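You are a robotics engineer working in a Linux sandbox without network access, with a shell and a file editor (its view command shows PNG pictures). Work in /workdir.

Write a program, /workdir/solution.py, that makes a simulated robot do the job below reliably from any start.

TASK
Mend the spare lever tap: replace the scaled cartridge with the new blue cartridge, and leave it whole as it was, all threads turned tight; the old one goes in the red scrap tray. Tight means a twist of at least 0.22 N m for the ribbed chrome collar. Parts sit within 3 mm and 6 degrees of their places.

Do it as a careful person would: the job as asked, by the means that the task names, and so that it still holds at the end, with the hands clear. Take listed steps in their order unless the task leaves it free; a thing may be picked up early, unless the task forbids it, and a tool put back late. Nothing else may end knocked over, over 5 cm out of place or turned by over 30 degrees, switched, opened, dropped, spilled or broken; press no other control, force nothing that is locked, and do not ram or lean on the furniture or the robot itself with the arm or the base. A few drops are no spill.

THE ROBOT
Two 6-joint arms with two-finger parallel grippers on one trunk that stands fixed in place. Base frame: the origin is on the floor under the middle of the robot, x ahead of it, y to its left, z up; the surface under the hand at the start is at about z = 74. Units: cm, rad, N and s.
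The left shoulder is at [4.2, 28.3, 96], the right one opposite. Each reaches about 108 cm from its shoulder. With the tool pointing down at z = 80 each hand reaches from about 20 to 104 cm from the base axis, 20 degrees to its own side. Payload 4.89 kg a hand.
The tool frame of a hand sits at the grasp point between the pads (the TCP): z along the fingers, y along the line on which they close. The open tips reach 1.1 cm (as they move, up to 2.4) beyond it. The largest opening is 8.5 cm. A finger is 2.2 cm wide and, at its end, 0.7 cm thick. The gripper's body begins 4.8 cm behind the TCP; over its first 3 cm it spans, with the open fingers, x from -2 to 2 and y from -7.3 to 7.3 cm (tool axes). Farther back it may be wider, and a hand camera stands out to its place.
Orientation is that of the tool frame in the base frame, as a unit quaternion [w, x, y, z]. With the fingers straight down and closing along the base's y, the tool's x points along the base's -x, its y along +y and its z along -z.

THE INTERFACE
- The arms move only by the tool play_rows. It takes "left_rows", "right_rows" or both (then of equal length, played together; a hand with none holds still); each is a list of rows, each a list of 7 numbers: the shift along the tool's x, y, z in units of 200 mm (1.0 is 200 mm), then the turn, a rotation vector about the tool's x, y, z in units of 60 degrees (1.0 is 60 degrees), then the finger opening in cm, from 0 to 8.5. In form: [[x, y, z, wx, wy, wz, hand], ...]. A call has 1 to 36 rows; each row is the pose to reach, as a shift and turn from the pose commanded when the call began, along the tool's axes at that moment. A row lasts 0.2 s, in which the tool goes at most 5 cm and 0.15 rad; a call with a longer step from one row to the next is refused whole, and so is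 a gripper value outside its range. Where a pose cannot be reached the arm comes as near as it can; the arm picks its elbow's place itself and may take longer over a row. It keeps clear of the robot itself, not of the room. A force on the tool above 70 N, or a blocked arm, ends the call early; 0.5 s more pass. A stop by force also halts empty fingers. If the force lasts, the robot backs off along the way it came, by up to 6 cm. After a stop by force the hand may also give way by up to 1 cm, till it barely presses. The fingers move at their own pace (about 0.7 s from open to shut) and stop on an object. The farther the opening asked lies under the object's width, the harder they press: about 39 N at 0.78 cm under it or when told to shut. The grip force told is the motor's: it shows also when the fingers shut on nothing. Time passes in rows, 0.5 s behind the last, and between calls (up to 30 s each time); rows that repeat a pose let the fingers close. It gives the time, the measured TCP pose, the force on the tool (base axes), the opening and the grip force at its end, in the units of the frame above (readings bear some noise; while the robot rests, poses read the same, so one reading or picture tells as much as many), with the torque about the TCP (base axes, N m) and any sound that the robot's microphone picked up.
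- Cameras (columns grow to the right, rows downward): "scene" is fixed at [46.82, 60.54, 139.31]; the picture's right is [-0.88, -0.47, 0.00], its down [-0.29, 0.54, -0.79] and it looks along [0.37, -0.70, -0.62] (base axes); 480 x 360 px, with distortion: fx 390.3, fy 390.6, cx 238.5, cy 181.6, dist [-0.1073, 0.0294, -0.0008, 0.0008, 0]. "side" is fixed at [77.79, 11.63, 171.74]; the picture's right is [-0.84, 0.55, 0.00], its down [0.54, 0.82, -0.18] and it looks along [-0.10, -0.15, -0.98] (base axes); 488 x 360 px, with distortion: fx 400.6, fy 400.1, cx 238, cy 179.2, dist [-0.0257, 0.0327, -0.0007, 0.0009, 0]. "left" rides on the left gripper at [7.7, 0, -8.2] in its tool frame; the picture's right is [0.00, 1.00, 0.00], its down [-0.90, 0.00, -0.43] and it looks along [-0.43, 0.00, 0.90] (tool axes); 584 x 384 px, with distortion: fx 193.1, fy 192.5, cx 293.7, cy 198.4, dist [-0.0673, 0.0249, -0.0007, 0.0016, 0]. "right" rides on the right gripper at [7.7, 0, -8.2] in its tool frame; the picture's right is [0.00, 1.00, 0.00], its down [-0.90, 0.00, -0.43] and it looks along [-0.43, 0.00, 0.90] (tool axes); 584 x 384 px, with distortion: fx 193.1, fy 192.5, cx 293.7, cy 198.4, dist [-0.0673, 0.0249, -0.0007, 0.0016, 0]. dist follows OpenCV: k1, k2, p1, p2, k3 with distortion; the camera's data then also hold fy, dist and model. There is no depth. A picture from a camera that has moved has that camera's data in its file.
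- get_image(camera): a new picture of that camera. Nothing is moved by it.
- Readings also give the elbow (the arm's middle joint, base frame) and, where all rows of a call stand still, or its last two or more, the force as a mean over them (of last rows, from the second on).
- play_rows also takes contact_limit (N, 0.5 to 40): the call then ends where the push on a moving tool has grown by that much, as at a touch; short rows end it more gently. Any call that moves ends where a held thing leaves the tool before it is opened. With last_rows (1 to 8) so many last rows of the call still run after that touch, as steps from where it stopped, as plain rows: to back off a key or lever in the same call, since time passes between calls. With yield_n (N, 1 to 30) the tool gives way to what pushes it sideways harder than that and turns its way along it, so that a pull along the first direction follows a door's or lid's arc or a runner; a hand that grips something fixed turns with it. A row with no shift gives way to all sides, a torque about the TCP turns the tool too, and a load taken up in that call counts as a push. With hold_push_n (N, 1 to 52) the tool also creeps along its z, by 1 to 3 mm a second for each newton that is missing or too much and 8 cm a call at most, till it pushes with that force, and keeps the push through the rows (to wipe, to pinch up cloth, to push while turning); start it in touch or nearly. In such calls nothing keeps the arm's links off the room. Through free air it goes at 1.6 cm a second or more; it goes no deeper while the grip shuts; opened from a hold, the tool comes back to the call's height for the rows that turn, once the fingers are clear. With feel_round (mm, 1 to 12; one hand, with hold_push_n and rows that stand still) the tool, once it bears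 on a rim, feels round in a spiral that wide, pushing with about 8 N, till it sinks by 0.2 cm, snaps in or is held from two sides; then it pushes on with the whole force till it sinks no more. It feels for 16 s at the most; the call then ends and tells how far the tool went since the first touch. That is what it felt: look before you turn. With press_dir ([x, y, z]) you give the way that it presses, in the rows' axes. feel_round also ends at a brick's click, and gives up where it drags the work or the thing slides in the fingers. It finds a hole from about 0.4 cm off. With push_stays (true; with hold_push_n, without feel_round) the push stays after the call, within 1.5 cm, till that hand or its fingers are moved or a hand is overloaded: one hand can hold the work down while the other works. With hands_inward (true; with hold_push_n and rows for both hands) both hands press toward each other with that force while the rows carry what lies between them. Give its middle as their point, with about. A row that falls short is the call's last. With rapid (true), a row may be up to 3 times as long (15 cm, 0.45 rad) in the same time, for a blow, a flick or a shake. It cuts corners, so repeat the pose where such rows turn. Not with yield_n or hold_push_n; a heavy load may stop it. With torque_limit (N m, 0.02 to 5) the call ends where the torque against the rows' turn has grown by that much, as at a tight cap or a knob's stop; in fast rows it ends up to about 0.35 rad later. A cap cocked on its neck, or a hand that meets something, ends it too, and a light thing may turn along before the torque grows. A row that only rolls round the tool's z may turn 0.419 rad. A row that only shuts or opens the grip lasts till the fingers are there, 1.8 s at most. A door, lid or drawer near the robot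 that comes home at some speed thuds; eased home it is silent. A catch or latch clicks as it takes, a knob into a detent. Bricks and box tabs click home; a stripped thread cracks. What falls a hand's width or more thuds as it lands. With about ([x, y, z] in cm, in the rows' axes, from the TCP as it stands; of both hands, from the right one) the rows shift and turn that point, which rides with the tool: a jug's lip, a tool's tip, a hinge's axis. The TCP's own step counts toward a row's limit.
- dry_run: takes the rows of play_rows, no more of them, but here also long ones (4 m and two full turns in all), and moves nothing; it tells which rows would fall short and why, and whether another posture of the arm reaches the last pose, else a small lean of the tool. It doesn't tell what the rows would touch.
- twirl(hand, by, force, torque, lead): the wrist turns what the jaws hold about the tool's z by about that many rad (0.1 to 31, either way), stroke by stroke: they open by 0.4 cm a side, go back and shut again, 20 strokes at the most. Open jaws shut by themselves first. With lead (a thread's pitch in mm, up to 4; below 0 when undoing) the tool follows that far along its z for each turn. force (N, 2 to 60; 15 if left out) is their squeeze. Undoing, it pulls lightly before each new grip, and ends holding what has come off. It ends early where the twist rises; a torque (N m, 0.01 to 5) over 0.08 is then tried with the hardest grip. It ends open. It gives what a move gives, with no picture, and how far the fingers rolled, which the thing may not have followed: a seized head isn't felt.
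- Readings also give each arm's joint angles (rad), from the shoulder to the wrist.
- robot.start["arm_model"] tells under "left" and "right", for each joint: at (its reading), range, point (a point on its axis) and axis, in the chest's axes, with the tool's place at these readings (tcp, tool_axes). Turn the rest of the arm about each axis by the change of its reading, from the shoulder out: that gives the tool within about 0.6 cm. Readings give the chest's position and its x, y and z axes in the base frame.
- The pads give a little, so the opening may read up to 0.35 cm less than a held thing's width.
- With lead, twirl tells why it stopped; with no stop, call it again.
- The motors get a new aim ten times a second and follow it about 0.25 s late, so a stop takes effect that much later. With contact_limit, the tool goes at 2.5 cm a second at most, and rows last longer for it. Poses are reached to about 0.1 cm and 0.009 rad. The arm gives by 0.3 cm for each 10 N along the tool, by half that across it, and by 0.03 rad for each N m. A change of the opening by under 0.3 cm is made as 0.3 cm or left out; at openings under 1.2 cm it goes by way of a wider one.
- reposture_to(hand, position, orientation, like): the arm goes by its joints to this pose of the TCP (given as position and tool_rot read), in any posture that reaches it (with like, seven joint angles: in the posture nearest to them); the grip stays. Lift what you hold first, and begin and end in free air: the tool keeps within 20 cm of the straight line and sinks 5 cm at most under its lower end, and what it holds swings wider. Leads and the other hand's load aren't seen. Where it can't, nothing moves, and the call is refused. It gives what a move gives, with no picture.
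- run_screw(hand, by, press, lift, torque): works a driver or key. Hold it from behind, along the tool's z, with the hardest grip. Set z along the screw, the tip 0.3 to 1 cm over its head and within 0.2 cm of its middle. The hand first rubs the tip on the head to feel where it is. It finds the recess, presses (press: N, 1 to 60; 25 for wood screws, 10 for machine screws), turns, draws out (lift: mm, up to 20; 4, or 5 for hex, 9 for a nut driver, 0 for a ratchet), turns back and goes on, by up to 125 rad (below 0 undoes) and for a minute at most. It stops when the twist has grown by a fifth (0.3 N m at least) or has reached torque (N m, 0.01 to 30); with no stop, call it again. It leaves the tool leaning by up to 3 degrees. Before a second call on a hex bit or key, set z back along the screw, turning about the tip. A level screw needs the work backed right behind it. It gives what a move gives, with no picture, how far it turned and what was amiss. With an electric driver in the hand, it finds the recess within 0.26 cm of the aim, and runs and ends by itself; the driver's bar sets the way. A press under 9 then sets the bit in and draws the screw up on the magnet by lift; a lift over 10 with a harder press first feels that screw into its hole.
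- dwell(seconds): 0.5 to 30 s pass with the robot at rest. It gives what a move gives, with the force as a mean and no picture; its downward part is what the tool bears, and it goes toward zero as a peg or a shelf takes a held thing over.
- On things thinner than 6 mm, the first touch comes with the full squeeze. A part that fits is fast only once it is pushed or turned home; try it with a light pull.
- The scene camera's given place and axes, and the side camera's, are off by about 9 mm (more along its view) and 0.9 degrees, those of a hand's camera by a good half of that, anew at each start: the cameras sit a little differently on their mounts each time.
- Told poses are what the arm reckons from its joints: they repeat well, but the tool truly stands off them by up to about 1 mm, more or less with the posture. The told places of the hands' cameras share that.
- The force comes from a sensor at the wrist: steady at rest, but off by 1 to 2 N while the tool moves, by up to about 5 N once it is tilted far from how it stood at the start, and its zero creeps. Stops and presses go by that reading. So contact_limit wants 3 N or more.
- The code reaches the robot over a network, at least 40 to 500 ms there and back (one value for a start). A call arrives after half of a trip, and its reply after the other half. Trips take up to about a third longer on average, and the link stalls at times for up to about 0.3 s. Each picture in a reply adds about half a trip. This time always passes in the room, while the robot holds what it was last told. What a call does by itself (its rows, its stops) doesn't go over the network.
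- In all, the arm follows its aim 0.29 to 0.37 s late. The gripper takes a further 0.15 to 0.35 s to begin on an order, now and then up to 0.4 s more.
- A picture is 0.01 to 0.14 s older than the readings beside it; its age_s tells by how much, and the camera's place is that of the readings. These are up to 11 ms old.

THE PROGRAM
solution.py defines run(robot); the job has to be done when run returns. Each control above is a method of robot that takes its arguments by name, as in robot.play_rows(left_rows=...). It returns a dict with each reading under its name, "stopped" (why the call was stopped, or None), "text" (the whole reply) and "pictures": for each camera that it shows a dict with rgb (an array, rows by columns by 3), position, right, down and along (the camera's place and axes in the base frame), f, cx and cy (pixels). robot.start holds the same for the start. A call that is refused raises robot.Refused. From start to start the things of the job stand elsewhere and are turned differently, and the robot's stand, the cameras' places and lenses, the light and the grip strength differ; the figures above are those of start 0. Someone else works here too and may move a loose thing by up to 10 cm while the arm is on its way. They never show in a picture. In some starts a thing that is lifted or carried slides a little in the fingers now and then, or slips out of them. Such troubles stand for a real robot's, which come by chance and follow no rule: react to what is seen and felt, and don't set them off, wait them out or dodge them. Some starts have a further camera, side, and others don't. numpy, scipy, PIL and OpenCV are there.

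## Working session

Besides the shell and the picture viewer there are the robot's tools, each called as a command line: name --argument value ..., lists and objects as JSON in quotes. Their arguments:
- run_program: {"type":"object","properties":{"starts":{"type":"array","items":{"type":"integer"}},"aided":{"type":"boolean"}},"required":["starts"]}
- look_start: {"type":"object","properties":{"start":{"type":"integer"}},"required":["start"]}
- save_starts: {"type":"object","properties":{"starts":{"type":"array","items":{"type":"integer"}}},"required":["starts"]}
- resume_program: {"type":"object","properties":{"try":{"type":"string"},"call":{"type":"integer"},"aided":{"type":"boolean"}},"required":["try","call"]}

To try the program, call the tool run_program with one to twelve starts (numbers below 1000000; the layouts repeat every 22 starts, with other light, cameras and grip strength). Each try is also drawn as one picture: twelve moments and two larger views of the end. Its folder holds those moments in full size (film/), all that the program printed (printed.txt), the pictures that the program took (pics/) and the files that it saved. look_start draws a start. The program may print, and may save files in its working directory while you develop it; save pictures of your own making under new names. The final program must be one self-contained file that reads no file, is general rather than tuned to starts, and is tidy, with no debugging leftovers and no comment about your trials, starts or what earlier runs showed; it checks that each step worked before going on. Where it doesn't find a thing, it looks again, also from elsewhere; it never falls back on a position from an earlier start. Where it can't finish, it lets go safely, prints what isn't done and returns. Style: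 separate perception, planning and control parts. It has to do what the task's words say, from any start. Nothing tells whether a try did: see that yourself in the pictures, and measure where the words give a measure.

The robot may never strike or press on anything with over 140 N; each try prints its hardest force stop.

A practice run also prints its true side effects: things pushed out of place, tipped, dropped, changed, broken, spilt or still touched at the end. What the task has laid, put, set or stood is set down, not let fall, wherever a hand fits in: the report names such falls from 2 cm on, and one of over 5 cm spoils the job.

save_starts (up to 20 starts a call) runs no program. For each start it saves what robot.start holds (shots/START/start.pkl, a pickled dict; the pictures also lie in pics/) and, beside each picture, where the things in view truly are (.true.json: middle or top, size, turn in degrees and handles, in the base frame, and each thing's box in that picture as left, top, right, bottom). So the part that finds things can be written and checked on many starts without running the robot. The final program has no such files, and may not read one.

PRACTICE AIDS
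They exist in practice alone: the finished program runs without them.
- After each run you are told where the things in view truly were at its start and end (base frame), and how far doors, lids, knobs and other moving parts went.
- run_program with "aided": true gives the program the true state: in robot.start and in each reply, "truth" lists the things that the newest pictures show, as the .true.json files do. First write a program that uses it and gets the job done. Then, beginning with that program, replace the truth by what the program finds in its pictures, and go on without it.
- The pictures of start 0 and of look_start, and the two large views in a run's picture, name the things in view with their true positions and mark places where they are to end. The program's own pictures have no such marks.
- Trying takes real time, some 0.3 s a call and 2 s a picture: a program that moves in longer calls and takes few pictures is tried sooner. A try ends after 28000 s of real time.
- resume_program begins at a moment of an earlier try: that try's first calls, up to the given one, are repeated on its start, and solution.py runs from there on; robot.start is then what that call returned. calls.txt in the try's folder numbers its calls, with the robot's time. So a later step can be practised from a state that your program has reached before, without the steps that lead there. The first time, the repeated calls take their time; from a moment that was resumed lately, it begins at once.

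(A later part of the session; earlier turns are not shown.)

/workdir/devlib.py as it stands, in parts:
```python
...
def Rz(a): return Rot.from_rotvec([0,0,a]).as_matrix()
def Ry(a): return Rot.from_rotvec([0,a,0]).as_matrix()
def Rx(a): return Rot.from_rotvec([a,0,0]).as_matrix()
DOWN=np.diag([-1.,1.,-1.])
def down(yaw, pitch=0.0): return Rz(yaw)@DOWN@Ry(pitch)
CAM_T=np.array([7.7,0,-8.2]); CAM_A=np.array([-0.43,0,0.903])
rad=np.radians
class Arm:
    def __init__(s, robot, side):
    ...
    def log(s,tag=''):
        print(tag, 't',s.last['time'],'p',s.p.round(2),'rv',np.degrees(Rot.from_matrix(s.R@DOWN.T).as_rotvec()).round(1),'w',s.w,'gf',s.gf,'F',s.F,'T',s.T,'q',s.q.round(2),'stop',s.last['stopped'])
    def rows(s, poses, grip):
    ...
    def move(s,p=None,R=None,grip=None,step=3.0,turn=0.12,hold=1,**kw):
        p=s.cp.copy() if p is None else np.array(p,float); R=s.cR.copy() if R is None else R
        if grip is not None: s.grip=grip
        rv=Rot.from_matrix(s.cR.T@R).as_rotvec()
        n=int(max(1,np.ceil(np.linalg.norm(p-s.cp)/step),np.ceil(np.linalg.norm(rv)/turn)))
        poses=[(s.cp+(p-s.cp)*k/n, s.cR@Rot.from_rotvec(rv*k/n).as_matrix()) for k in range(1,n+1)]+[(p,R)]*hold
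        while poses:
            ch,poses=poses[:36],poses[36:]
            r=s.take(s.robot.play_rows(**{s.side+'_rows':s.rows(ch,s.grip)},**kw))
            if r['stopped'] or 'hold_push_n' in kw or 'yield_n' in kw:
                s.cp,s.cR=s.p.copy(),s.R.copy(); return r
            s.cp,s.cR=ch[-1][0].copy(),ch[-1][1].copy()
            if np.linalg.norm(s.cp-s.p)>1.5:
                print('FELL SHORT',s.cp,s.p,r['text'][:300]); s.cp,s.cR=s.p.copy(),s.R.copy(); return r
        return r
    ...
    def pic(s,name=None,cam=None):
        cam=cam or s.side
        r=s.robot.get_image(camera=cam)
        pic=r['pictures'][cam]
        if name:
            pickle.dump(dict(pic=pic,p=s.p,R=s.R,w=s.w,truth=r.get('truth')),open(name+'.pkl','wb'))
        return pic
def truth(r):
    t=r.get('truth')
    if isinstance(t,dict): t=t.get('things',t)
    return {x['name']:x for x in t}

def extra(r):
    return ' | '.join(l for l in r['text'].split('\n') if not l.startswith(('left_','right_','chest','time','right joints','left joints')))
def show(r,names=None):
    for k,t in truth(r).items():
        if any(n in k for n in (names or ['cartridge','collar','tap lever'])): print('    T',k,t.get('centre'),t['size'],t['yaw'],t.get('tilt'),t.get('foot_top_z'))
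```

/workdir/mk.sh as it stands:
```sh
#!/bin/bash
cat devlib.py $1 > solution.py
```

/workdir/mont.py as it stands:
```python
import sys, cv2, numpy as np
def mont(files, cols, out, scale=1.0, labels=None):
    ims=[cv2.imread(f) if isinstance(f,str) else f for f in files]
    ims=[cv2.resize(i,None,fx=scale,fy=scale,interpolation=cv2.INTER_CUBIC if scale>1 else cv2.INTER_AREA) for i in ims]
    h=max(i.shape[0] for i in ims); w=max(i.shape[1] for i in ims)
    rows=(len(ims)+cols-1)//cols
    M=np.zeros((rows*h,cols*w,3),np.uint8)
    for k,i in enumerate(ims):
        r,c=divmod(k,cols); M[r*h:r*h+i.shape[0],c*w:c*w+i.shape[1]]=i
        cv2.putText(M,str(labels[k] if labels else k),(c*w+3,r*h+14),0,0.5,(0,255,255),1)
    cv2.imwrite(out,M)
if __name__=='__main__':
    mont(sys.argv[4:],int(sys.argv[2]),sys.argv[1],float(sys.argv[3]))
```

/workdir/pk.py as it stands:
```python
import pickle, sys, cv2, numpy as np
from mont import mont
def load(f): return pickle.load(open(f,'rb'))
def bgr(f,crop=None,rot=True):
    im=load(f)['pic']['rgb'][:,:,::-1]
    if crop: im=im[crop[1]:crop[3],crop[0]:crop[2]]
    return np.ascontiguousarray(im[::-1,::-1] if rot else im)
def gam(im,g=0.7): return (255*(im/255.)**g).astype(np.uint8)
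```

resume_program --try "runs/006_start0" --call 83 --aided true

```text
start 0: the program ran to its end; ended at 290 s after 11 calls; force stops 0; side effects: monobloc collar is still touched; picture: runs/008_start0/film.png
truly, at the start (base frame, cm): new blue cartridge middle [78.9, -18.8, 78.3], turned -91.0 degrees; ribbed chrome collar middle [76.5, 1.0, 84.1], turned -90.0 degrees; chrome tap lever middle [73.2, 1.0, 87.7], turned -90.0 degrees; scrap tray top [76.5, 20.0, 75.5], turned -90.0 degrees; red scrap tray middle [76.5, 20.0, 76.2], turned -90.0 degrees; spare lever tap middle [73.5, 1.0, 79.3], turned -90.0 degrees; lever tap work board middle [78.5, 1.0, 75.1], turned -90.0 degrees
truly, at the end (base frame, cm): new blue cartridge middle [78.9, -18.8, 78.3], turned -91.0 degrees; ribbed chrome collar middle [76.5, 1.0, 85.3], turned 89.0 degrees; chrome tap lever middle [72.2, -26.0, 76.6], turned -90.0 degrees; scaled cartridge middle [76.5, 1.0, 84.4], turned -90.0 degrees; scrap tray top [76.5, 20.0, 75.5], turned -90.0 degrees; spare lever tap middle [73.5, 1.0, 79.3], turned -90.0 degrees; lever tap work board middle [78.5, 1.0, 75.1], turned -90.0 degrees; red scrap tray middle [76.5, 20.0, 76.2], turned -90.0 degrees; lever tap leaflet middle [104.2, 0.3, 87.3], turned -90.0 degrees
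grip t 277.7 p [76.49  0.96 85.75] rv [0.1 0.1 0. ] w 5.05 gf 38.2 F [ 0.1 -0.6  3.1] T [ 0.08  0.01 -0.03] q [0.38 0.93 0.   0.94 1.87 1.57 0.38] stop None
pull t 279.2 p [76.49  0.96 85.75] rv [0.1 0.1 0. ] w 5.05 gf 38.5 F [ 0.1 -0.4  0.6] T [ 0.06 -0.02 -0.01] q [0.38 0.93 0.   0.94 1.87 1.57 0.38] stop None

    T ribbed chrome collar [76.5, 1.0, 84.6] [5.0, 5.0, 2.8] 89.0 0 [83.2, 86.0]
pull t 280.7 p [76.49  0.96 85.75] rv [0.1 0.1 0. ] w 5.05 gf 38.8 F [ 0.  -0.4 -2.3] T [ 0.07 -0.01  0.  ] q [0.38 0.93 0.   0.94 1.87 1.57 0.38] stop None

    T ribbed chrome collar [76.5, 1.0, 84.6] [5.0, 5.0, 2.8] 89.0 0 [83.2, 86.0]
pull t 282.3 p [76.52  0.97 85.97] rv [0.1 0.1 0. ] w 5.05 gf 38.5 F [ 0.2 -0.6 -0.3] T [ 0.11  0.02 -0.01] q [0.38 0.93 0.   0.94 1.86 1.57 0.38] stop None

    T ribbed chrome collar [76.5, 1.0, 84.8] [5.0, 5.0, 2.8] 89.0 0 [83.4, 86.2]
pull t 283.8 p [76.51  1.   86.07] rv [0.1 0.1 0. ] w 5.05 gf 38.5 F [-0.1 -0.5 -0.5] T [ 0.09 -0.02  0.  ] q [0.38 0.93 0.   0.94 1.86 1.57 0.38] stop None

    T ribbed chrome collar [76.5, 1.0, 84.9] [5.0, 5.0, 2.8] 89.0 0 [83.5, 86.3]
pull t 285.3 p [76.51  0.98 86.15] rv [0.1 0.1 0. ] w 5.05 gf 38.6 F [ 0.4 -0.5 -0.5] T [ 0.09  0.05 -0.02] q [0.38 0.92 0.   0.94 1.86 1.57 0.38] stop None

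    T ribbed chrome collar [76.5, 1.0, 85.0] [5.0, 5.0, 2.8] 89.0 0 [83.6, 86.4]
pull t 286.9 p [76.51  1.   86.26] rv [0.1 0.1 0. ] w 5.05 gf 38.5 F [ 0.4 -0.6 -0.3] T [ 0.12  0.05 -0.02] q [0.38 0.92 0.   0.93 1.86 1.57 0.38] stop None

    T ribbed chrome collar [76.5, 1.0, 85.1] [5.0, 5.0, 2.8] 89.0 0 [83.7, 86.5]
pull t 288.4 p [76.5   0.99 86.35] rv [0.1 0.1 0. ] w 5.05 gf 38.5 F [ 0.2 -0.2 -0.6] T [0.06 0.   0.  ] q [0.38 0.92 0.   0.93 1.86 1.57 0.38] stop None

    T ribbed chrome collar [76.5, 1.0, 85.2] [5.0, 5.0, 2.8] 89.0 0 [83.8, 86.6]
pull t 289.9 p [76.52  0.98 86.48] rv [0.1 0.1 0. ] w 5.05 gf 38.9 F [ 0.5 -0.5 -0.5] T [0.1  0.06 0.  ] q [0.38 0.92 0.   0.93 1.85 1.57 0.38] stop None

    T ribbed chrome collar [76.5, 1.0, 85.3] [5.0, 5.0, 2.8] 89.0 0 [83.9, 86.7]
```

```bash
cd /workdir; tail -1 runs/007_start0/calls.txt; cat > ex5.py <<'E'
def run(robot):
    a=Arm(robot,'right'); a.grip=0
    c=np.array([76.5,1.0,84.1])
    a.move([c[0],c[1],93],down(0),step=1); a.log('up'); a.pic('held')
    a.move([68.5,-12,93]); a.move([68.5,-12,80]); 
    r=a.move([68.5,-12,76],contact_limit=4,step=0.3); a.log('set'); 
    a.move(grip=7); a.move(a.cp+[0,0,6]); a.pic('collar'); show(a.robot.get_image(camera='right'))
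    a.move([68.5,-12,93],grip=8.5); a.pic('collar2')
    a.move([c[0],c[1],93]); a.pic('old0')
    a.move([c[0],c[1]-3,93],down(rad(90),rad(-45))); a.log(); a.pic('oldside')
    a.move([c[0],c[1],93],down(0));
    a.move([c[0],c[1],86.1],grip=5.5,step=1.5); a.log(); a.pic('old1')
    r=a.move(grip=0); a.log('grip')
    for k in range(8):
        r=a.move(a.cp+[0,0,0.2],hold=3); a.log('pull'); show(r,['scaled'])
    a.move(a.cp+[0,0,5]); a.log('up'); a.pic('oldheld')
    a.move([c[0],c[1]+8,95],down(0)); 
    l=Arm(robot,'left')
    l.move([c[0]-1,c[1]+22,100],down(rad(-90)))
    l.move([c[0],c[1]+17,90],down(rad(-90),rad(-65))); l.log(); l.pic('under')
    a.move(R=down(0,rad(0))@Rx(rad(-50))); a.log(); l.pic('under2')
    a.move(R=down(0)); 
    l.move([c[0]-1,c[1]+25,100],down(rad(-90)))
    l.move([55,35,110],down(0))
    a.move([76.5,20,95]); a.move([76.5,20,83]); 
    r=a.move([76.5,20,78],contact_limit=4,step=0.3); a.log('set'); 
    a.move(grip=6); a.move(a.cp+[0,0,12]); a.pic('tray'); show(a.robot.get_image(camera='right'))
    a.move([c[0]+7,c[1],92],grip=8.5); a.pic('bore')
    a.move([c[0]+5,c[1],87],grip=8.5); a.pic('bore2')
    a.move([c[0],c[1],90],grip=8.5); a.pic('bore3')
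E
./mk.sh ex5.py
```

```text
92 246.7 s get_image
```

resume_program --try "runs/007_start0" --call 92 --aided true

```text
start 0: the program ran to its end; ended at 326 s after 51 calls; force stops 0; side effects: none; picture: runs/009_start0/film.png
truly, at the start (base frame, cm): new blue cartridge middle [78.9, -18.8, 78.3], turned -91.0 degrees; ribbed chrome collar middle [76.5, 1.0, 84.1], turned -90.0 degrees; chrome tap lever middle [73.2, 1.0, 87.7], turned -90.0 degrees; scrap tray top [76.5, 20.0, 75.5], turned -90.0 degrees; red scrap tray middle [76.5, 20.0, 76.2], turned -90.0 degrees; spare lever tap middle [73.5, 1.0, 79.3], turned -90.0 degrees; lever tap work board middle [78.5, 1.0, 75.1], turned -90.0 degrees
truly, at the end (base frame, cm): new blue cartridge middle [78.9, -18.8, 78.3], turned -91.0 degrees; ribbed chrome collar middle [68.4, -12.0, 76.5], turned -75.0 degrees; chrome tap lever middle [72.2, -26.0, 76.6], turned -90.0 degrees; scaled cartridge middle [73.1, 17.0, 78.2], turned -95.0 degrees; scrap tray top [76.5, 20.0, 75.5], turned -90.0 degrees; spare lever tap middle [73.5, 1.0, 79.3], turned -90.0 degrees; lever tap work board middle [78.5, 1.0, 75.1], turned -90.0 degrees; red scrap tray middle [76.5, 20.0, 76.2], turned -90.0 degrees; lever tap leaflet middle [104.2, 0.3, 87.3], turned -90.0 degrees
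8 0.91 0.   0.93 1.84 1.57 0.39] stop None
    T scaled cartridge [76.5, 1.0, 85.7] [3.5, 3.4, 6.7] -90.0 0 [82.3, 89.1]
up t 288.8 p [76.44  0.99 92.71] rv [ 0.2 -0.1 -0.2] w 3.5 gf 38.7 F [-0.1 -0.2 -0.4] T [ 0.06 -0.02  0.01] q [0.38 0.88 0.   0.86 1.73 1.57 0.39] stop None
 t 297.1 p [76.52 17.94 90.07] rv [-50.5 -50.6 -79.6] w 8.51 gf 0.0 F [-2.  -1.2 -2.2] T [-0.29 -0.13  0.31] q [-0.16  0.74  0.    1.48  1.89  0.46 -1.94] stop None
 t 299.8 p [76.55  9.   94.99] rv [50.1  0.   0.1] w 3.5 gf 38.3 F [-1.   0.6 -1.8] T [ 0.11 -0.1  -0.09] q [0.26 0.84 0.   1.18 2.31 0.74 0.39] stop None
FELL SHORT [76.5 20.  95. ] [76.37 13.44 94.96] time: 310.4
left_position: [55.05, 35.02, 110.0]
left_tool_rot: [0.001, 0.001, 1.0, -0.001]
left_ft_force: [0.2, -0.7, -0.3]
left_wrist_torque: [0.1, 0.04, 0.0]
left_width: 8.51
left_gripper_force: 0.0
left_joint angles: [-0.133, -0.031, 0.0, 1.71, 1.682, 1.569, -0.136]
left_elbow: [4.8, 41.11, 138.
FELL SHORT [76.5 20.  83. ] [76.18 15.86 90.08] time: 311.8
left_position: [55.06, 34.98, 110.0]
left_tool_rot: [0.001, 0.001, 1.0, -0.001]
left_ft_force: [-0.3, -0.6, -0.3]
left_wrist_torque: [0.08, -0.04, 0.0]
left_width: 8.51
left_gripper_force: 0.2
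left_joint angles: [-0.133, -0.03, 0.0, 1.71, 1.682, 1.569, -0.134]
left_elbow: [4.8, 41.11, 13
FELL SHORT [76.44790698 19.32604651 79.96651163] [76.18 18.08 83.36] time: 317.5
left_position: [55.06, 34.98, 110.0]
left_tool_rot: [0.001, 0.001, 1.0, -0.001]
left_ft_force: [0.1, -0.8, -0.6]
left_wrist_torque: [0.11, 0.01, 0.0]
left_width: 8.51
left_gripper_force: 0.0
left_joint angles: [-0.133, -0.031, 0.0, 1.71, 1.682, 1.569, -0.134]
left_elbow: [4.8, 41.11, 138
set t 317.5 p [76.18 18.08 83.36] rv [ 0.7 -0.9  0. ] w 3.5 gf 38.8 F [ 0.6 -0.3  0.2] T [0.05 0.05 0.  ] q [0.56 1.42 0.   0.02 1.46 1.57 0.56] stop None
FELL SHORT [76.18 18.08 95.36] [76.   17.96 85.29] time: 320.0
left_position: [55.05, 34.98, 110.01]
left_tool_rot: [0.001, 0.001, 1.0, -0.001]
left_ft_force: [0.0, -0.4, -0.5]
left_wrist_torque: [0.05, 0.01, 0.0]
left_width: 8.51
left_gripper_force: 0.0
left_joint angles: [-0.133, -0.031, 0.0, 1.71, 1.682, 1.569, -0.134]
left_elbow: [4.8, 41.11, 13
    T new blue cartridge [78.9, -18.8, 78.3] [3.5, 3.4, 6.7] -91.0 8 [74.8, 81.9]
    T ribbed chrome collar [68.4, -12.0, 76.5] [5.0, 5.0, 2.8] -75.0 0 [75.1, 77.9]
    T chrome tap lever [72.2, -26.0, 76.6] [4.2, 10.9, 3.1] -90.0 0 [75.1, 78.2]
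    T scaled cartridge [73.1, 17.0, 78.2] [3.5, 3.4, 6.7] -95.0 69 [74.7, 81.6]
```

```bash
cd /workdir; head -24 runs/009_start0/printed.txt | cut -c1-160; python3 -c "
from pk import *
R='runs/009_start0/'
mont([gam(bgr(R+n+'.pkl',(190,110,400,340))) for n in ['held','collar','oldside','oldheld','under','under2','bore','bore2']],4,'v/b.png',2.3)
"
```

```text
up t 249.1 p [76.46  0.98 93.01] rv [ 0.  -0.1 -0.2] w 4.86 gf 38.5 F [ 0.3  0.1 -0.2] T [ 0.    0.03 -0.01] q [0.38 0.88 0.   0.85 1.72 1.57 0.39] stop None
set t 256.0 p [ 68.45 -12.    77.69] rv [ 0.   0.1 -0.1] w 4.86 gf 38.0 F [0.4 0.  0.9] T [0.03 0.   0.01] q [0.25 0.73 0.   1.55 2.28 1.57 0.26] stop stopped i
    T new blue cartridge [78.9, -18.8, 78.3] [3.5, 3.4, 6.7] -91.0 8 [74.8, 81.9]
    T ribbed chrome collar [68.4, -12.0, 76.5] [5.0, 5.0, 2.8] -75.0 0 [75.1, 77.9]
    T chrome tap lever [72.2, -26.0, 76.6] [4.2, 10.9, 3.1] -90.0 0 [75.1, 78.2]
    T scaled cartridge [76.5, 1.0, 84.4] [3.5, 3.4, 6.7] -90.0 0 [81.1, 87.8]
 t 267.3 p [76.47 -2.   92.98] rv [ 35.3 -35.3  84.7] w 8.47 gf 0.0 F [-0.3  0.7 -1.3] T [ 0.11 -0.02 -0.01] q [ 0.13  0.74  0.    1.34  2.2   0.79 -1.38] stop 
 t 273.3 p [76.45  1.03 86.08] rv [ 0.2  0.  -0.2] w 5.47 gf 0.1 F [ 0.3 -0.1  0.8] T [0.02 0.04 0.01] q [0.38 0.92 0.   0.94 1.87 1.57 0.39] stop None
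grip t 275.2 p [76.45  0.98 86.1 ] rv [ 0.1  0.  -0.2] w 3.5 gf 38.6 F [0.3 0.  0.7] T [0.   0.   0.01] q [0.38 0.92 0.   0.94 1.87 1.57 0.39] stop None
pull t 276.7 p [76.45  0.98 86.1 ] rv [ 0.1  0.  -0.2] w 3.5 gf 38.6 F [-0.1  0.  -5.1] T [ 0.04  0.01 -0.01] q [0.38 0.92 0.   0.94 1.87 1.57 0.39] stop None
    T scaled cartridge [76.5, 1.0, 84.5] [3.5, 3.4, 6.7] -90.0 0 [81.1, 87.8]
pull t 278.2 p [76.46  0.98 86.11] rv [ 0.2  0.  -0.2] w 3.5 gf 38.8 F [ -0.5  -0.1 -10.8] T [ 0.01 -0.01  0.  ] q [0.38 0.92 0.   0.94 1.87 1.57 0.39] stop Non
    T scaled cartridge [76.5, 1.0, 84.5] [3.5, 3.4, 6.7] -90.0 0 [81.1, 87.8]
pull t 279.8 p [76.45  0.97 86.36] rv [ 0.2  0.1 -0.2] w 3.5 gf 38.7 F [  0.   -0.6 -10.9] T [ 0.07  0.11 -0.02] q [0.38 0.92 0.   0.94 1.86 1.57 0.39] stop Non
    T scaled cartridge [76.5, 1.0, 84.7] [3.5, 3.4, 6.7] -90.0 0 [81.3, 88.1]
pull t 281.3 p [76.47  0.97 86.56] rv [ 0.2  0.1 -0.2] w 3.5 gf 38.2 F [ -0.4  -0.7 -11. ] T [0.11 0.05 0.  ] q [0.38 0.92 0.   0.94 1.86 1.57 0.39] stop None
    T scaled cartridge [76.5, 1.0, 84.9] [3.5, 3.4, 6.7] -90.0 0 [81.5, 88.3]
pull t 282.9 p [76.46  0.97 86.75] rv [ 0.2  0.1 -0.2] w 3.5 gf 38.9 F [ -0.3  -0.4 -11.1] T [ 0.07  0.09 -0.02] q [0.38 0.92 0.   0.94 1.85 1.57 0.39] stop Non
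    T scaled cartridge [76.5, 1.0, 85.1] [3.5, 3.4, 6.7] -90.0 0 [81.7, 88.4]
pull t 284.4 p [76.48  0.98 86.94] rv [ 0.2  0.1 -0.2] w 3.5 gf 39.2 F [ -0.1  -0.4 -11.4] T [ 0.06  0.12 -0.01] q [0.38 0.92 0.   0.93 1.85 1.57 0.39] stop Non
    T scaled cartridge [76.5, 1.0, 85.3] [3.5, 3.4, 6.7] -90.0 0 [81.9, 88.6]
pull t 285.9 p [76.46  0.98 87.13] rv [ 0.2  0.1 -0.2] w 3.5 gf 38.6 F [ -0.6  -0.4 -11. ] T [ 0.08  0.05 -0.01] q [0.38 0.92 0.   0.93 1.84 1.57 0.39] stop Non
    T scaled cartridge [76.5, 1.0, 85.5] [3.5, 3.4, 6.7] -90.0 0 [82.1, 88.8]
pull t 287.5 p [76.47  0.97 87.35] rv [ 0.2  0.1 -0.2] w 3.5 gf 38.5 F [ -0.4  -0.4 -10.9] T [ 0.05  0.09 -0.03] q [0.38 0.91 0.   0.93 1.84 1.57 0.39] stop Non
```

View /workdir/v/b.png

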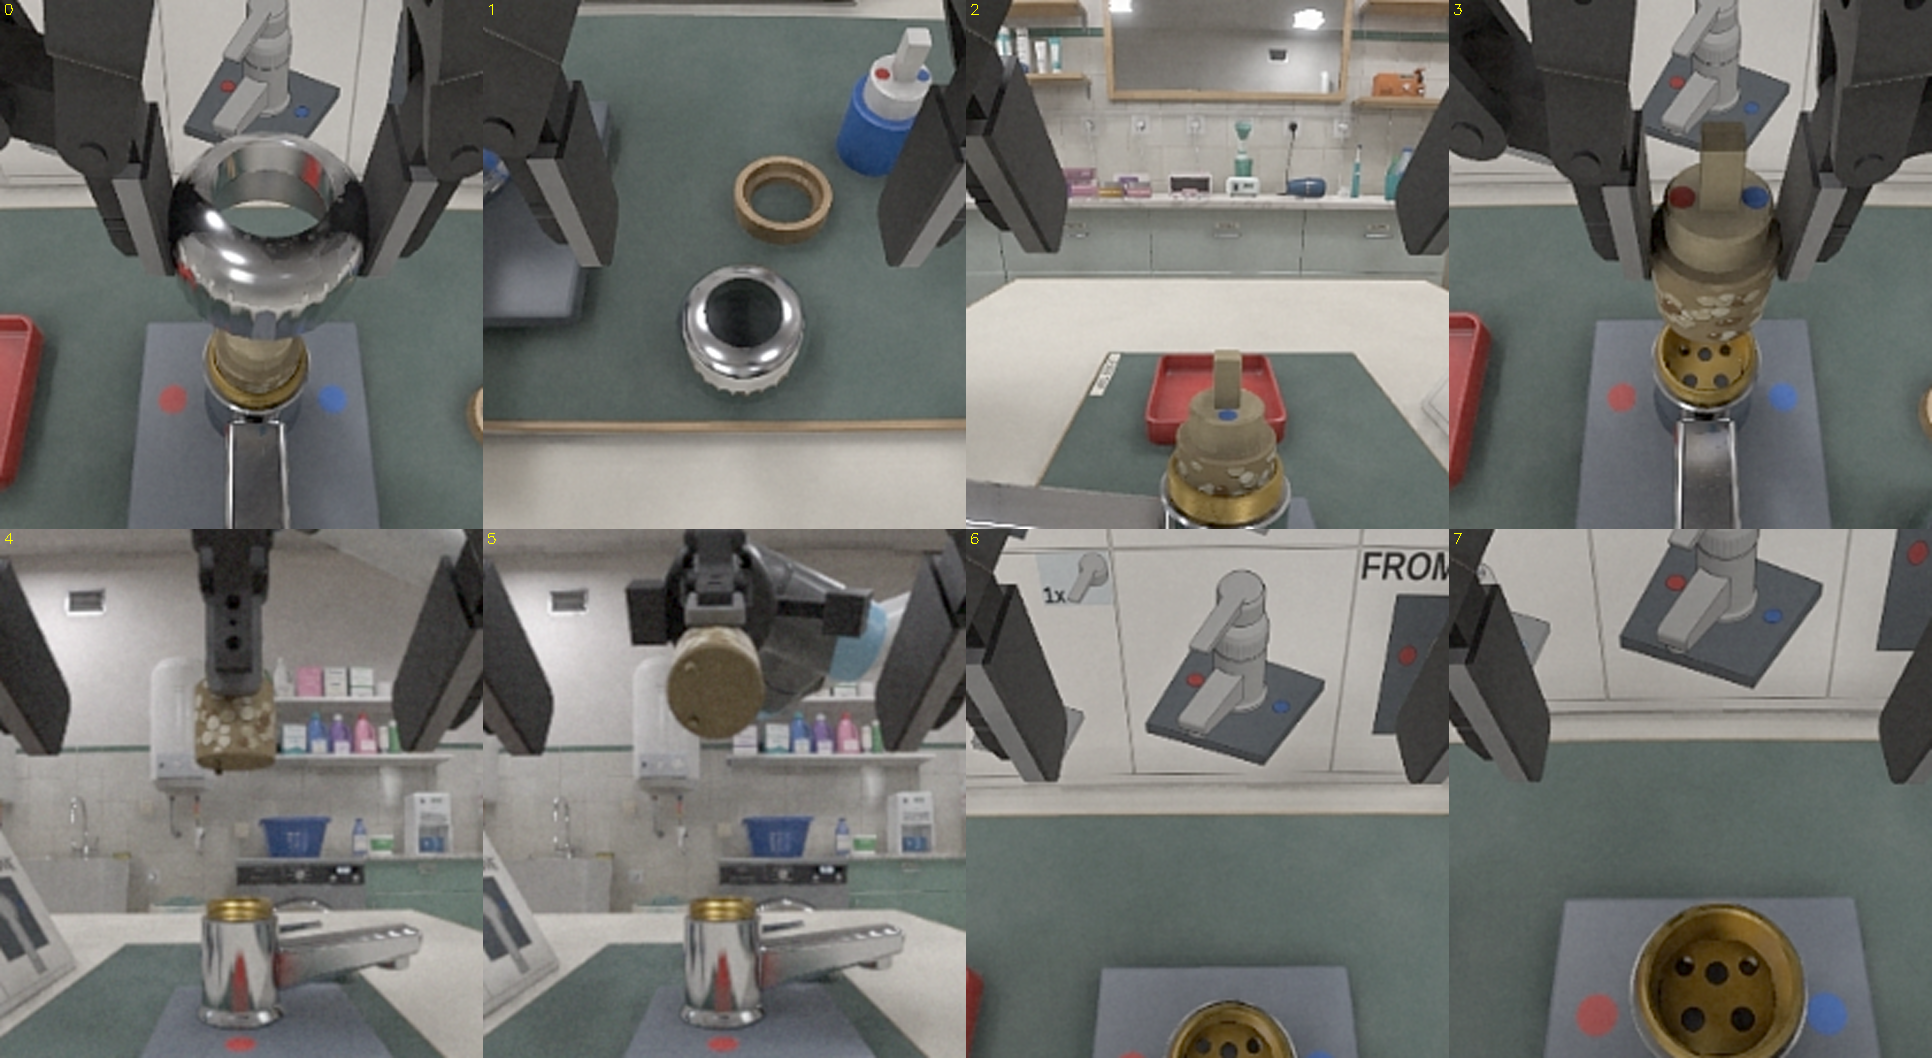

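```bash
cd /workdir; tail -1 runs/009_start0/calls.txt; python3 - <<'E'
s=open('devlib.py').read()
s=s.replace("""print(tag, 't',s.last['time'],'p',s.p.round(2),'rv',np.degrees(Rot.from_matrix(s.R@DOWN.T).as_rotvec()).round(1),'w',s.w,'gf',s.gf,'F',s.F,'T',s.T,'q',s.q.round(2),'stop',s.last['stopped'])""",
"""print(tag,'p',s.p.round(2),'rv',np.degrees(Rot.from_matrix(s.R@DOWN.T).as_rotvec()).round(1),'w',s.w,'F',s.F,'T',s.T,'stop' if s.last['stopped'] else '')""")
s=s.replace("print('    T',k,t.get('centre'),t['size'],t['yaw'],t.get('tilt'),t.get('foot_top_z'))","print('    T',k[:9],t.get('centre'),t['yaw'],t.get('tilt'))")
s=s.replace("r['text'][:300]","")
s=s.replace("rad=np.radians","rad=np.radians\nnp.set_printoptions(suppress=True)")
open('devlib.py','w').write(s)
E
cat > ex6.py <<'E'
def run(robot):
    a=Arm(robot,'right')
    c=np.array([76.5,1.0,84.1]); n=np.array([78.9,-18.8,78.3])
    a.move([c[0],c[1],93],down(0))
    Rg=Rz(rad(-1))@Ry(rad(-8))@DOWN
    ax=-Rg[:,2]
    a.move(n+ax*13,Rg,grip=6); a.pic('n0')
    a.move(n+ax*1.7,Rg,step=1.5); a.pic('n1')
    a.move(grip=0); a.log('grip')
    a.move(a.cp+[0,0,11],step=1.5); a.pic('n2'); show(a.robot.get_image(camera='right'),['blue'])
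    a.move([c[0],c[1],90],down(0)); a.log(); a.pic('n3'); show(a.robot.get_image(camera='right'),['blue'])
    for dx,dy,dyaw in [(0.3,0,0),(0,0.2,0),(0,0,90),(0,0,20),(0,0,10),(0.1,0.1,5),(0,0,0)]:
        print('==',dx,dy,dyaw)
        a.move([c[0]+dx,c[1]+dy,89.3],down(rad(dyaw)))
        r=a.move([c[0]+dx,c[1]+dy,85.5],contact_limit=5,step=0.15); a.log('touch'); show(r,['blue'])
        for k in range(2):
            r=a.move(a.cp+[0,0,-0.3],hold=3); a.log('push'); print(extra(r)); show(r,['blue'])
        if a.F[2]<17:
            r=a.move([a.cp[0],a.cp[1],85.0],contact_limit=12,step=0.15); a.log('more'); print(extra(r)[90:]); show(r,['blue'])
        a.move([c[0]+dx,c[1]+dy,89.5],step=0.5); show(a.last,['blue'])
E
./mk.sh ex6.py
```

```text
143 325.7 s get_image
```

resume_program --try "runs/009_start0" --call 143 --aided true

```text
start 0: the program ran to its end; ended at 443 s after 54 calls; force stops 0; side effects: none; picture: runs/010_start0/film.png
truly, at the start (base frame, cm): new blue cartridge middle [78.9, -18.8, 78.3], turned -91.0 degrees; ribbed chrome collar middle [76.5, 1.0, 84.1], turned -90.0 degrees; chrome tap lever middle [73.2, 1.0, 87.7], turned -90.0 degrees; scrap tray top [76.5, 20.0, 75.5], turned -90.0 degrees; red scrap tray middle [76.5, 20.0, 76.2], turned -90.0 degrees; spare lever tap middle [73.5, 1.0, 79.3], turned -90.0 degrees; lever tap work board middle [78.5, 1.0, 75.1], turned -90.0 degrees
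truly, at the end (base frame, cm): new blue cartridge middle [77.4, -22.5, 77.5], turned -48.0 degrees; ribbed chrome collar middle [68.4, -12.0, 76.5], turned -75.0 degrees; chrome tap lever middle [72.1, -26.0, 76.6], turned -91.0 degrees; scaled cartridge middle [73.1, 17.0, 78.2], turned -95.0 degrees; scrap tray top [76.5, 20.0, 75.5], turned -90.0 degrees; spare lever tap middle [73.5, 1.0, 79.3], turned -90.0 degrees; lever tap work board middle [78.5, 1.0, 75.1], turned -90.0 degrees; red scrap tray middle [76.5, 20.0, 76.2], turned -90.0 degrees; lever tap leaflet middle [104.2, 0.3, 87.3], turned -90.0 degrees
.01] 

    T new blue  [77.4, -22.5, 77.5] -48.0 74
    T new blue  [77.4, -22.5, 77.5] -48.0 74
== 0 0 20
touch p [76.53  1.01 85.53] rv [ 0.1  0.  20. ] w 0.0 F [ 0.3 -0.2  1. ] T [0.04 0.03 0.01] 
    T new blue  [77.4, -22.5, 77.5] -48.0 74
push p [76.55  1.01 85.22] rv [ 0.1  0.  20. ] w 0.0 F [0.7 0.2 1. ] T [-0.01  0.08 -0.01] 

    T new blue  [77.4, -22.5, 77.5] -48.0 74
push p [76.52  1.02 84.92] rv [ 0.1  0.  20. ] w 0.0 F [0.8 0.1 1. ] T [0.   0.1  0.01] 

    T new blue  [77.4, -22.5, 77.5] -48.0 74
more p [76.53  1.02 85.05] rv [ 0.1  0.  20. ] w 0.0 F [ 0.6 -0.4  0.8] T [0.07 0.07 0.01] 

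    T new blue  [77.4, -22.5, 77.5] -48.0 74
    T new blue  [77.4, -22.5, 77.5] -48.0 74
== 0 0 10
touch p [76.54  1.05 85.5 ] rv [ 0.1  0.1 10.1] w 0.0 F [ 0.4 -0.2  0.7] T [0.03 0.04 0.02] 
    T new blue  [77.4, -22.5, 77.5] -48.0 74
push p [76.55  1.06 85.19] rv [ 0.1  0.1 10.1] w 0.0 F [0.6 0.  0.9] T [0.01 0.07 0.01] 

    T new blue  [77.4, -22.5, 77.5] -48.0 74
push p [76.55  1.07 84.9 ] rv [ 0.1  0.1 10.1] w 0.0 F [0.4 0.  1.3] T [0.02 0.03 0.03] 

    T new blue  [77.4, -22.5, 77.5] -48.0 74
more p [76.55  1.05 85.01] rv [ 0.1  0.1 10.1] w 0.0 F [ 0.5 -0.1  0.9] T [0.03 0.04 0.01] 

    T new blue  [77.4, -22.5, 77.5] -48.0 74
    T new blue  [77.4, -22.5, 77.5] -48.0 74
== 0.1 0.1 5
touch p [76.62  1.13 85.53] rv [0.1 0.  5. ] w 0.0 F [ 0.4 -0.2  0.8] T [0.04 0.03 0.01] 
    T new blue  [77.4, -22.5, 77.5] -48.0 74
push p [76.61  1.14 85.24] rv [0.1 0.  5. ] w 0.0 F [ 0.3 -0.1  1. ] T [0.03 0.03 0.01] 

    T new blue  [77.4, -22.5, 77.5] -48.0 74
push p [76.62  1.12 84.94] rv [0.1 0.1 5. ] w 0.0 F [0.7 0.1 1.1] T [0.   0.09 0.02] 

    T new blue  [77.4, -22.5, 77.5] -48.0 74
more p [76.62  1.12 84.94] rv [0.1 0.1 5. ] w 0.0 F [0.4 0.  0.8] T [ 0.02  0.04 -0.01] 

    T new blue  [77.4, -22.5, 77.5] -48.0 74
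    T new blue  [77.4, -22.5, 77.5] -48.0 74
== 0 0 0
touch p [76.54  1.02 85.48] rv [ 0.1  0.1 -0.2] w 0.0 F [0.4 0.1 0.9] T [-0.01  0.04  0.  ] 
    T new blue  [77.4, -22.5, 77.5] -48.0 74
push p [76.51  1.04 85.18] rv [ 0.1  0.1 -0.2] w 0.0 F [0.3 0.  1.1] T [0.02 0.03 0.02] 

    T new blue  [77.4, -22.5, 77.5] -48.0 74
push p [76.54  1.03 84.89] rv [ 0.1  0.1 -0.2] w 0.0 F [ 0.8 -0.1  1. ] T [0.03 0.09 0.01] 

    T new blue  [77.4, -22.5, 77.5] -48.0 74
more p [76.53  1.05 84.99] rv [ 0.1  0.1 -0.2] w 0.0 F [0.5 0.3 0.6] T [-0.02  0.06 -0.02] 

    T new blue  [77.4, -22.5, 77.5] -48.0 74
    T new blue  [77.4, -22.5, 77.5] -48.0 74
```

```bash
cd /workdir; head -8 runs/010_start0/printed.txt | cut -c1-160; python3 -c "
from pk import *
R='runs/010_start0/'
for n in ['n0','n1','n2']:
    d=load(R+n+'.pkl'); print(n,d['p'],[ (t['centre'],t['yaw'],t['tilt']) for t in d['truth'] if 'blue' in t['name']])
mont([gam(bgr(R+n+'.pkl',(150,60,440,340))) for n in ['n0','n1','n2']],4,'v/b.png',1.6)
"
```

```text
grip p [ 78.63 -18.82  79.99] rv [ 0.  -7.9 -0.8] w 3.5 F [0.3 0.2 1. ] T [ 0.    0.05 -0.02] 
    T new blue  [77.4, -22.5, 77.5] -48.0 74
 p [76.47  1.05 90.02] rv [-0.1  0.   0. ] w 0.0 F [ 1.  -0.4  0.2] T [ 0.07  0.12 -0.01] 
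    T new blue  [77.4, -22.5, 77.5] -48.0 74
== 0.3 0 0
touch p [76.8   1.   85.46] rv [0. 0. 0.] w 0.0 F [0.3 0.  0.6] T [0.01 0.01 0.  ] 
    T new blue  [77.4, -22.5, 77.5] -48.0 74
push p [76.8   0.99 85.17] rv [0. 0. 0.] w 0.0 F [0.5 0.1 1.4] T [-0.01  0.06 -0.01] 
n0 [ 77.07 -18.82  91.2 ] [([78.9, -18.8, 78.3], -91.0, 8)]
n1 [ 78.61 -18.82  79.96] [([78.9, -18.8, 78.3], -91.0, 8)]
n2 [ 78.62 -18.81  90.96] [([77.4, -22.5, 77.5], -48.0, 74)]
```

View /workdir/v/b.png

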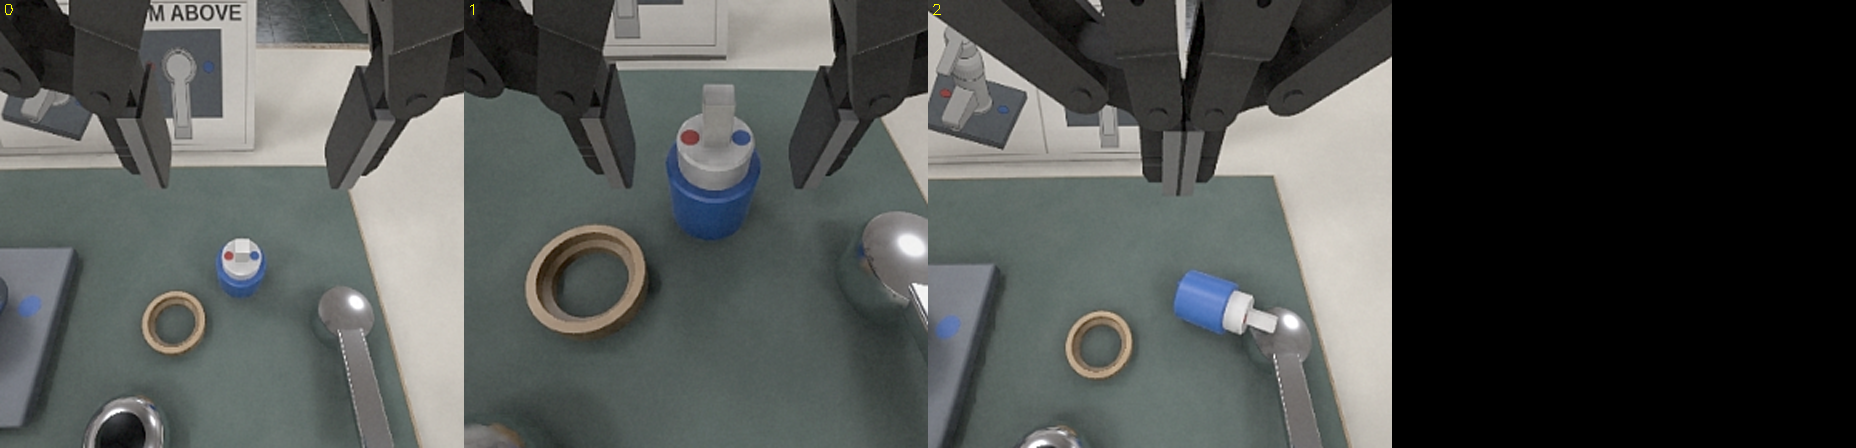

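```bash
cd /workdir; sed -n 144,156p runs/010_start0/calls.txt; cat > ex7.py <<'E'
def run(robot):
    a=Arm(robot,'right'); a.grip=0
    a.log('start')
    for k in range(11):
        r=a.move(a.cp+[0,0,1],step=0.5); a.log('up'); print(extra(r),a.gf,r['time']); show(r,['blue'])
E
./mk.sh ex7.py
```

```text
144 327.1 s play_rows
145 329.4 s play_rows
146 329.5 s get_image
147 332.1 s play_rows
148 332.2 s get_image
149 334.0 s play_rows
150 336.2 s play_rows
151 336.3 s get_image
152 336.4 s get_image
153 338.8 s play_rows
154 338.9 s get_image
155 339.1 s get_image
156 340.2 s play_rows
```

resume_program --try "runs/010_start0" --call 149 --aided true

```text
start 0: the program ran to its end; ended at 349 s after 11 calls; force stops 0; side effects: monobloc cartridge is still touched; picture: runs/011_start0/film.png
truly, at the start (base frame, cm): new blue cartridge middle [78.9, -18.8, 78.3], turned -91.0 degrees; ribbed chrome collar middle [76.5, 1.0, 84.1], turned -90.0 degrees; chrome tap lever middle [73.2, 1.0, 87.7], turned -90.0 degrees; scrap tray top [76.5, 20.0, 75.5], turned -90.0 degrees; red scrap tray middle [76.5, 20.0, 76.2], turned -90.0 degrees; spare lever tap middle [73.5, 1.0, 79.3], turned -90.0 degrees; lever tap work board middle [78.5, 1.0, 75.1], turned -90.0 degrees
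truly, at the end (base frame, cm): new blue cartridge middle [78.9, -18.8, 88.9], turned -90.0 degrees; ribbed chrome collar middle [68.4, -12.0, 76.5], turned -75.0 degrees; chrome tap lever middle [72.2, -26.0, 76.6], turned -90.0 degrees; scaled cartridge middle [73.1, 17.0, 78.2], turned -95.0 degrees; scrap tray top [76.5, 20.0, 75.5], turned -90.0 degrees; spare lever tap middle [73.5, 1.0, 79.3], turned -90.0 degrees; lever tap work board middle [78.5, 1.0, 75.1], turned -90.0 degrees; lever tap leaflet middle [104.2, 0.3, 87.3], turned -90.0 degrees; red scrap tray middle [76.5, 20.0, 76.2], turned -90.0 degrees
start p [ 78.63 -18.81  79.98] rv [ 0.  -7.9 -0.8] w 3.5 F [0.3 0.2 1. ] T [ 0.    0.05 -0.02] 
up p [ 78.6  -18.83  80.99] rv [ 0.  -7.9 -0.8] w 3.5 F [ 0.3  0.2 -0.6] T [-0.02  0.01 -0.01] 
 39.1 335.3
    T new blue  [78.8, -18.8, 78.9] -90.0 5
up p [ 78.63 -18.82  81.99] rv [ 0.  -7.9 -0.8] w 3.5 F [ 0.3  0.1 -0.1] T [ 0.    0.04 -0.01] 
 38.8 336.6
    T new blue  [78.9, -18.8, 79.9] -90.0 5
up p [ 78.62 -18.83  82.91] rv [ 0.  -7.9 -0.8] w 3.5 F [ 0.7  0.3 -0.6] T [-0.03  0.07 -0.02] 
 38.9 338.0
    T new blue  [78.9, -18.8, 80.8] -90.0 5
up p [ 78.61 -18.82  83.94] rv [ 0.  -7.9 -0.8] w 3.5 F [ 0.6 -0.1 -0.2] T [ 0.02  0.05 -0.02] 
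 39.3 339.3
    T new blue  [78.9, -18.8, 81.8] -90.0 5
up p [ 78.6  -18.84  84.98] rv [ 0.  -7.9 -0.8] w 3.5 F [0.3 0.2 0.3] T [-0.02  0.04 -0.04] 
 38.9 340.6
    T new blue  [78.9, -18.8, 82.9] -90.0 5
up p [ 78.61 -18.83  85.96] rv [ 0.  -7.9 -0.8] w 3.5 F [ 0.7 -0.1 -0.2] T [ 0.01  0.08 -0.01] 
 38.8 342.0
    T new blue  [78.9, -18.8, 83.8] -90.0 5
up p [ 78.64 -18.83  86.97] rv [ 0.  -7.9 -0.8] w 3.5 F [ 0.5  0.3 -0.3] T [-0.02  0.06 -0.03] 
 38.8 343.3
    T new blue  [78.9, -18.8, 84.8] -90.0 5
up p [ 78.66 -18.84  87.95] rv [ 0.  -7.9 -0.8] w 3.5 F [0.2 0.5 0.2] T [-0.07  0.   -0.03] 
 38.6 344.6
    T new blue  [78.9, -18.8, 85.8] -90.0 5
up p [ 78.62 -18.82  88.98] rv [ 0.  -7.9 -0.8] w 3.5 F [ 0.5  0.1 -0.6] T [-0.02  0.04 -0.01] 
 38.3 346.0
    T new blue  [78.9, -18.8, 86.9] -90.0 5
up p [ 78.65 -18.83  89.97] rv [ 0.  -7.9 -0.8] w 3.5 F [ 0.6  0.5 -0.1] T [-0.06  0.07 -0.03] 
 38.3 347.3
    T new blue  [78.9, -18.8, 87.8] -90.0 5
up p [ 78.66 -18.82  91.  ] rv [ 0.  -7.9 -0.8] w 3.5 F [ 0.4 -0.1  0.1] T [ 0.02  0.05 -0.03] 
 38.9 348.6
    T new blue  [78.9, -18.8, 88.9] -90.0 5
```

```bash
cd /workdir; tail -1 runs/011_start0/calls.txt; cat > ex6.py <<'E'
def run(robot):
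    a=Arm(robot,'right'); a.grip=0
    c=np.array([76.5,1.0,84.1])
    R0=Ry(rad(-3))@DOWN
    a.move([c[0],c[1],90.5],R0); a.log(); a.pic('n3'); r=a.robot.get_image(camera='right'); show(r,['blue'])
    off=np.array(truth(r)['new blue cartridge']['centre'])-a.p
    for dx,dy,dyaw in [(0.3,0,0),(0,0.2,0),(0,0,90),(0,0,20),(0,0,10),(0.1,0.1,5),(0,0,0)]:
        print('==',dx,dy,dyaw)
        p=np.array([c[0]+dx,c[1]+dy,87.5])-Rz(rad(dyaw))@off
        a.move(p,Rz(rad(dyaw))@R0)
        r=a.move(p-[0,0,3.5],contact_limit=5,step=0.15); a.log('touch'); show(r,['blue'])
        for k in range(1):
            r=a.move(a.cp+[0,0,-0.4],hold=3); a.log('push'+extra(r)); show(r,['blue'])
        if a.F[2]<17:
            r=a.move(p-[0,0,4],contact_limit=12,step=0.15); a.log('more'+extra(r)[150:]); show(r,['blue'])
        a.move(p,step=0.5); show(a.last,['blue'])
E
./mk.sh ex6.py
```

```text
160 348.6 s play_rows
```

resume_program --try "runs/011_start0" --call 160 --aided true

```text
start 0: the program ran to its end; ended at 436 s after 38 calls; force stops 0; side effects: monobloc cartridge is still touched; picture: runs/012_start0/film.png
truly, at the start (base frame, cm): new blue cartridge middle [78.9, -18.8, 78.3], turned -91.0 degrees; ribbed chrome collar middle [76.5, 1.0, 84.1], turned -90.0 degrees; chrome tap lever middle [73.2, 1.0, 87.7], turned -90.0 degrees; scrap tray top [76.5, 20.0, 75.5], turned -90.0 degrees; red scrap tray middle [76.5, 20.0, 76.2], turned -90.0 degrees; spare lever tap middle [73.5, 1.0, 79.3], turned -90.0 degrees; lever tap work board middle [78.5, 1.0, 75.1], turned -90.0 degrees
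truly, at the end (base frame, cm): new blue cartridge middle [76.5, 1.0, 87.7], turned -90.0 degrees; ribbed chrome collar middle [68.4, -12.0, 76.5], turned -75.0 degrees; chrome tap lever middle [72.2, -26.0, 76.6], turned -90.0 degrees; scaled cartridge middle [73.1, 17.1, 78.2], turned -92.0 degrees; scrap tray top [76.5, 20.0, 75.5], turned -90.0 degrees; spare lever tap middle [73.6, 1.0, 79.3], turned -90.0 degrees; lever tap work board middle [78.5, 1.0, 75.1], turned -90.0 degrees; red scrap tray middle [76.5, 20.0, 76.2], turned -90.0 degrees; lever tap leaflet middle [104.2, 0.3, 87.3], turned -90.0 degrees
 -0.5  1.8] T [ 0.    0.03 -0.02] stop
    T new blue  [76.5, 1.0, 84.5] -90.0 0
    T new blue  [76.5, 1.2, 87.5] -90.0 0
== 0 0 90
touch p [76.55  0.92 88.02] rv [ 2.2 -2.2 89.9] w 3.5 F [ 0.2 -0.2  0.8] T [0.05 0.08 0.  ] stop
    T new blue  [76.6, 1.0, 86.4] 0.0 0
push p [76.54  0.92 88.01] rv [ 2.2 -2.3 90. ] w 3.5 F [-1.7 -0.8  8.1] T [-0.02  0.11  0.01] 
    T new blue  [76.6, 1.0, 86.4] 0.0 0
morethe tool got p [76.53  0.9  86.38] rv [ 2.3 -2.2 89.9] w 3.5 F [ 0.4 -0.5  2.3] T [0.14 0.07 0.01] stop
    T new blue  [76.5, 1.0, 84.7] 0.0 0
    T new blue  [76.5, 1.0, 87.6] 0.0 0
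== 0 0 20
touch p [76.4   0.96 87.79] rv [ 0.5 -3.1 20.1] w 3.5 F [ 0.8  0.  -0.6] T [0.07 0.03 0.02] stop
    T new blue  [76.5, 1.0, 86.1] -70.0 1
push p [76.4   0.96 87.78] rv [ 0.5 -3.1 20.1] w 3.5 F [-0.6 -0.1  5.8] T [-0.07  0.12  0.01] 
    T new blue  [76.5, 1.0, 86.1] -70.0 1
morethe tool got p [76.44  0.95 86.4 ] rv [ 0.5 -3.1 20.1] w 3.5 F [ 0.1 -0.1  1.1] T [0.05 0.05 0.02] stop
    T new blue  [76.5, 1.0, 84.7] -70.0 1
    T new blue  [76.6, 1.0, 87.5] -70.0 1
== 0 0 10
touch p [76.43  0.98 87.75] rv [ 0.2 -3.  10.1] w 3.5 F [ 0.6  0.  -0.4] T [0.05 0.06 0.02] stop
    T new blue  [76.5, 1.0, 86.1] -80.0 1
push p [76.43  0.99 87.75] rv [ 0.1 -3.1 10.1] w 3.5 F [-0.8 -0.9  5.6] T [0.01 0.15 0.02] 
    T new blue  [76.5, 1.0, 86.1] -80.0 1
morethe tool got p [76.4   1.   86.37] rv [ 0.  -3.3 10. ] w 3.5 F [-0.2  0.3  1. ] T [-0.08  0.08 -0.01] stop
    T new blue  [76.5, 1.0, 84.7] -80.0 1
    T new blue  [76.6, 1.0, 87.5] -80.0 1
== 0.1 0.1 5
touch p [76.52  1.04 88.16] rv [ 0.3 -3.1  5.2] w 3.5 F [ 0.2 -0.1  0.8] T [-0.07  0.12  0.01] stop
    T new blue  [76.6, 1.1, 86.5] -85.0 1
push p [76.43  0.99 88.01] rv [ 0.2 -3.1  5.2] w 3.5 F [-3.3 -2.6  6. ] T [0.   0.08 0.  ] 
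    T new blue  [76.5, 1.0, 86.4] -85.0 1
morethe tool got p [76.47  1.02 86.07] rv [ 0.1 -2.9  5. ] w 3.5 F [-2.2 -1.6  1.2] T [-0.06  0.06 -0.02] stop
    T new blue  [76.6, 1.0, 84.5] -85.0 0
    T new blue  [76.7, 1.2, 87.4] -85.0 0
== 0 0 0
touch p [76.45  1.   87.73] rv [ 0.1 -3.  -0.1] w 3.5 F [ 0.5 -0.1  0.3] T [-0.03  0.04  0.01] stop
    T new blue  [76.5, 1.0, 86.1] -90.0 0
push p [76.44  1.   87.71] rv [ 0.1 -3.  -0.1] w 3.5 F [-1.  -0.8  5.7] T [-0.04  0.07  0.01] 
    T new blue  [76.5, 1.0, 86.1] -90.0 0
more p [76.47  1.04 86.06] rv [ 0.  -3.1 -0.1] w 3.5 F [-2.5 -1.4 15. ] T [-0.15  0.18 -0.01] 
    T new blue  [76.6, 1.0, 84.4] -90.0 0
    T new blue  [76.5, 1.0, 87.7] -90.0 0
```

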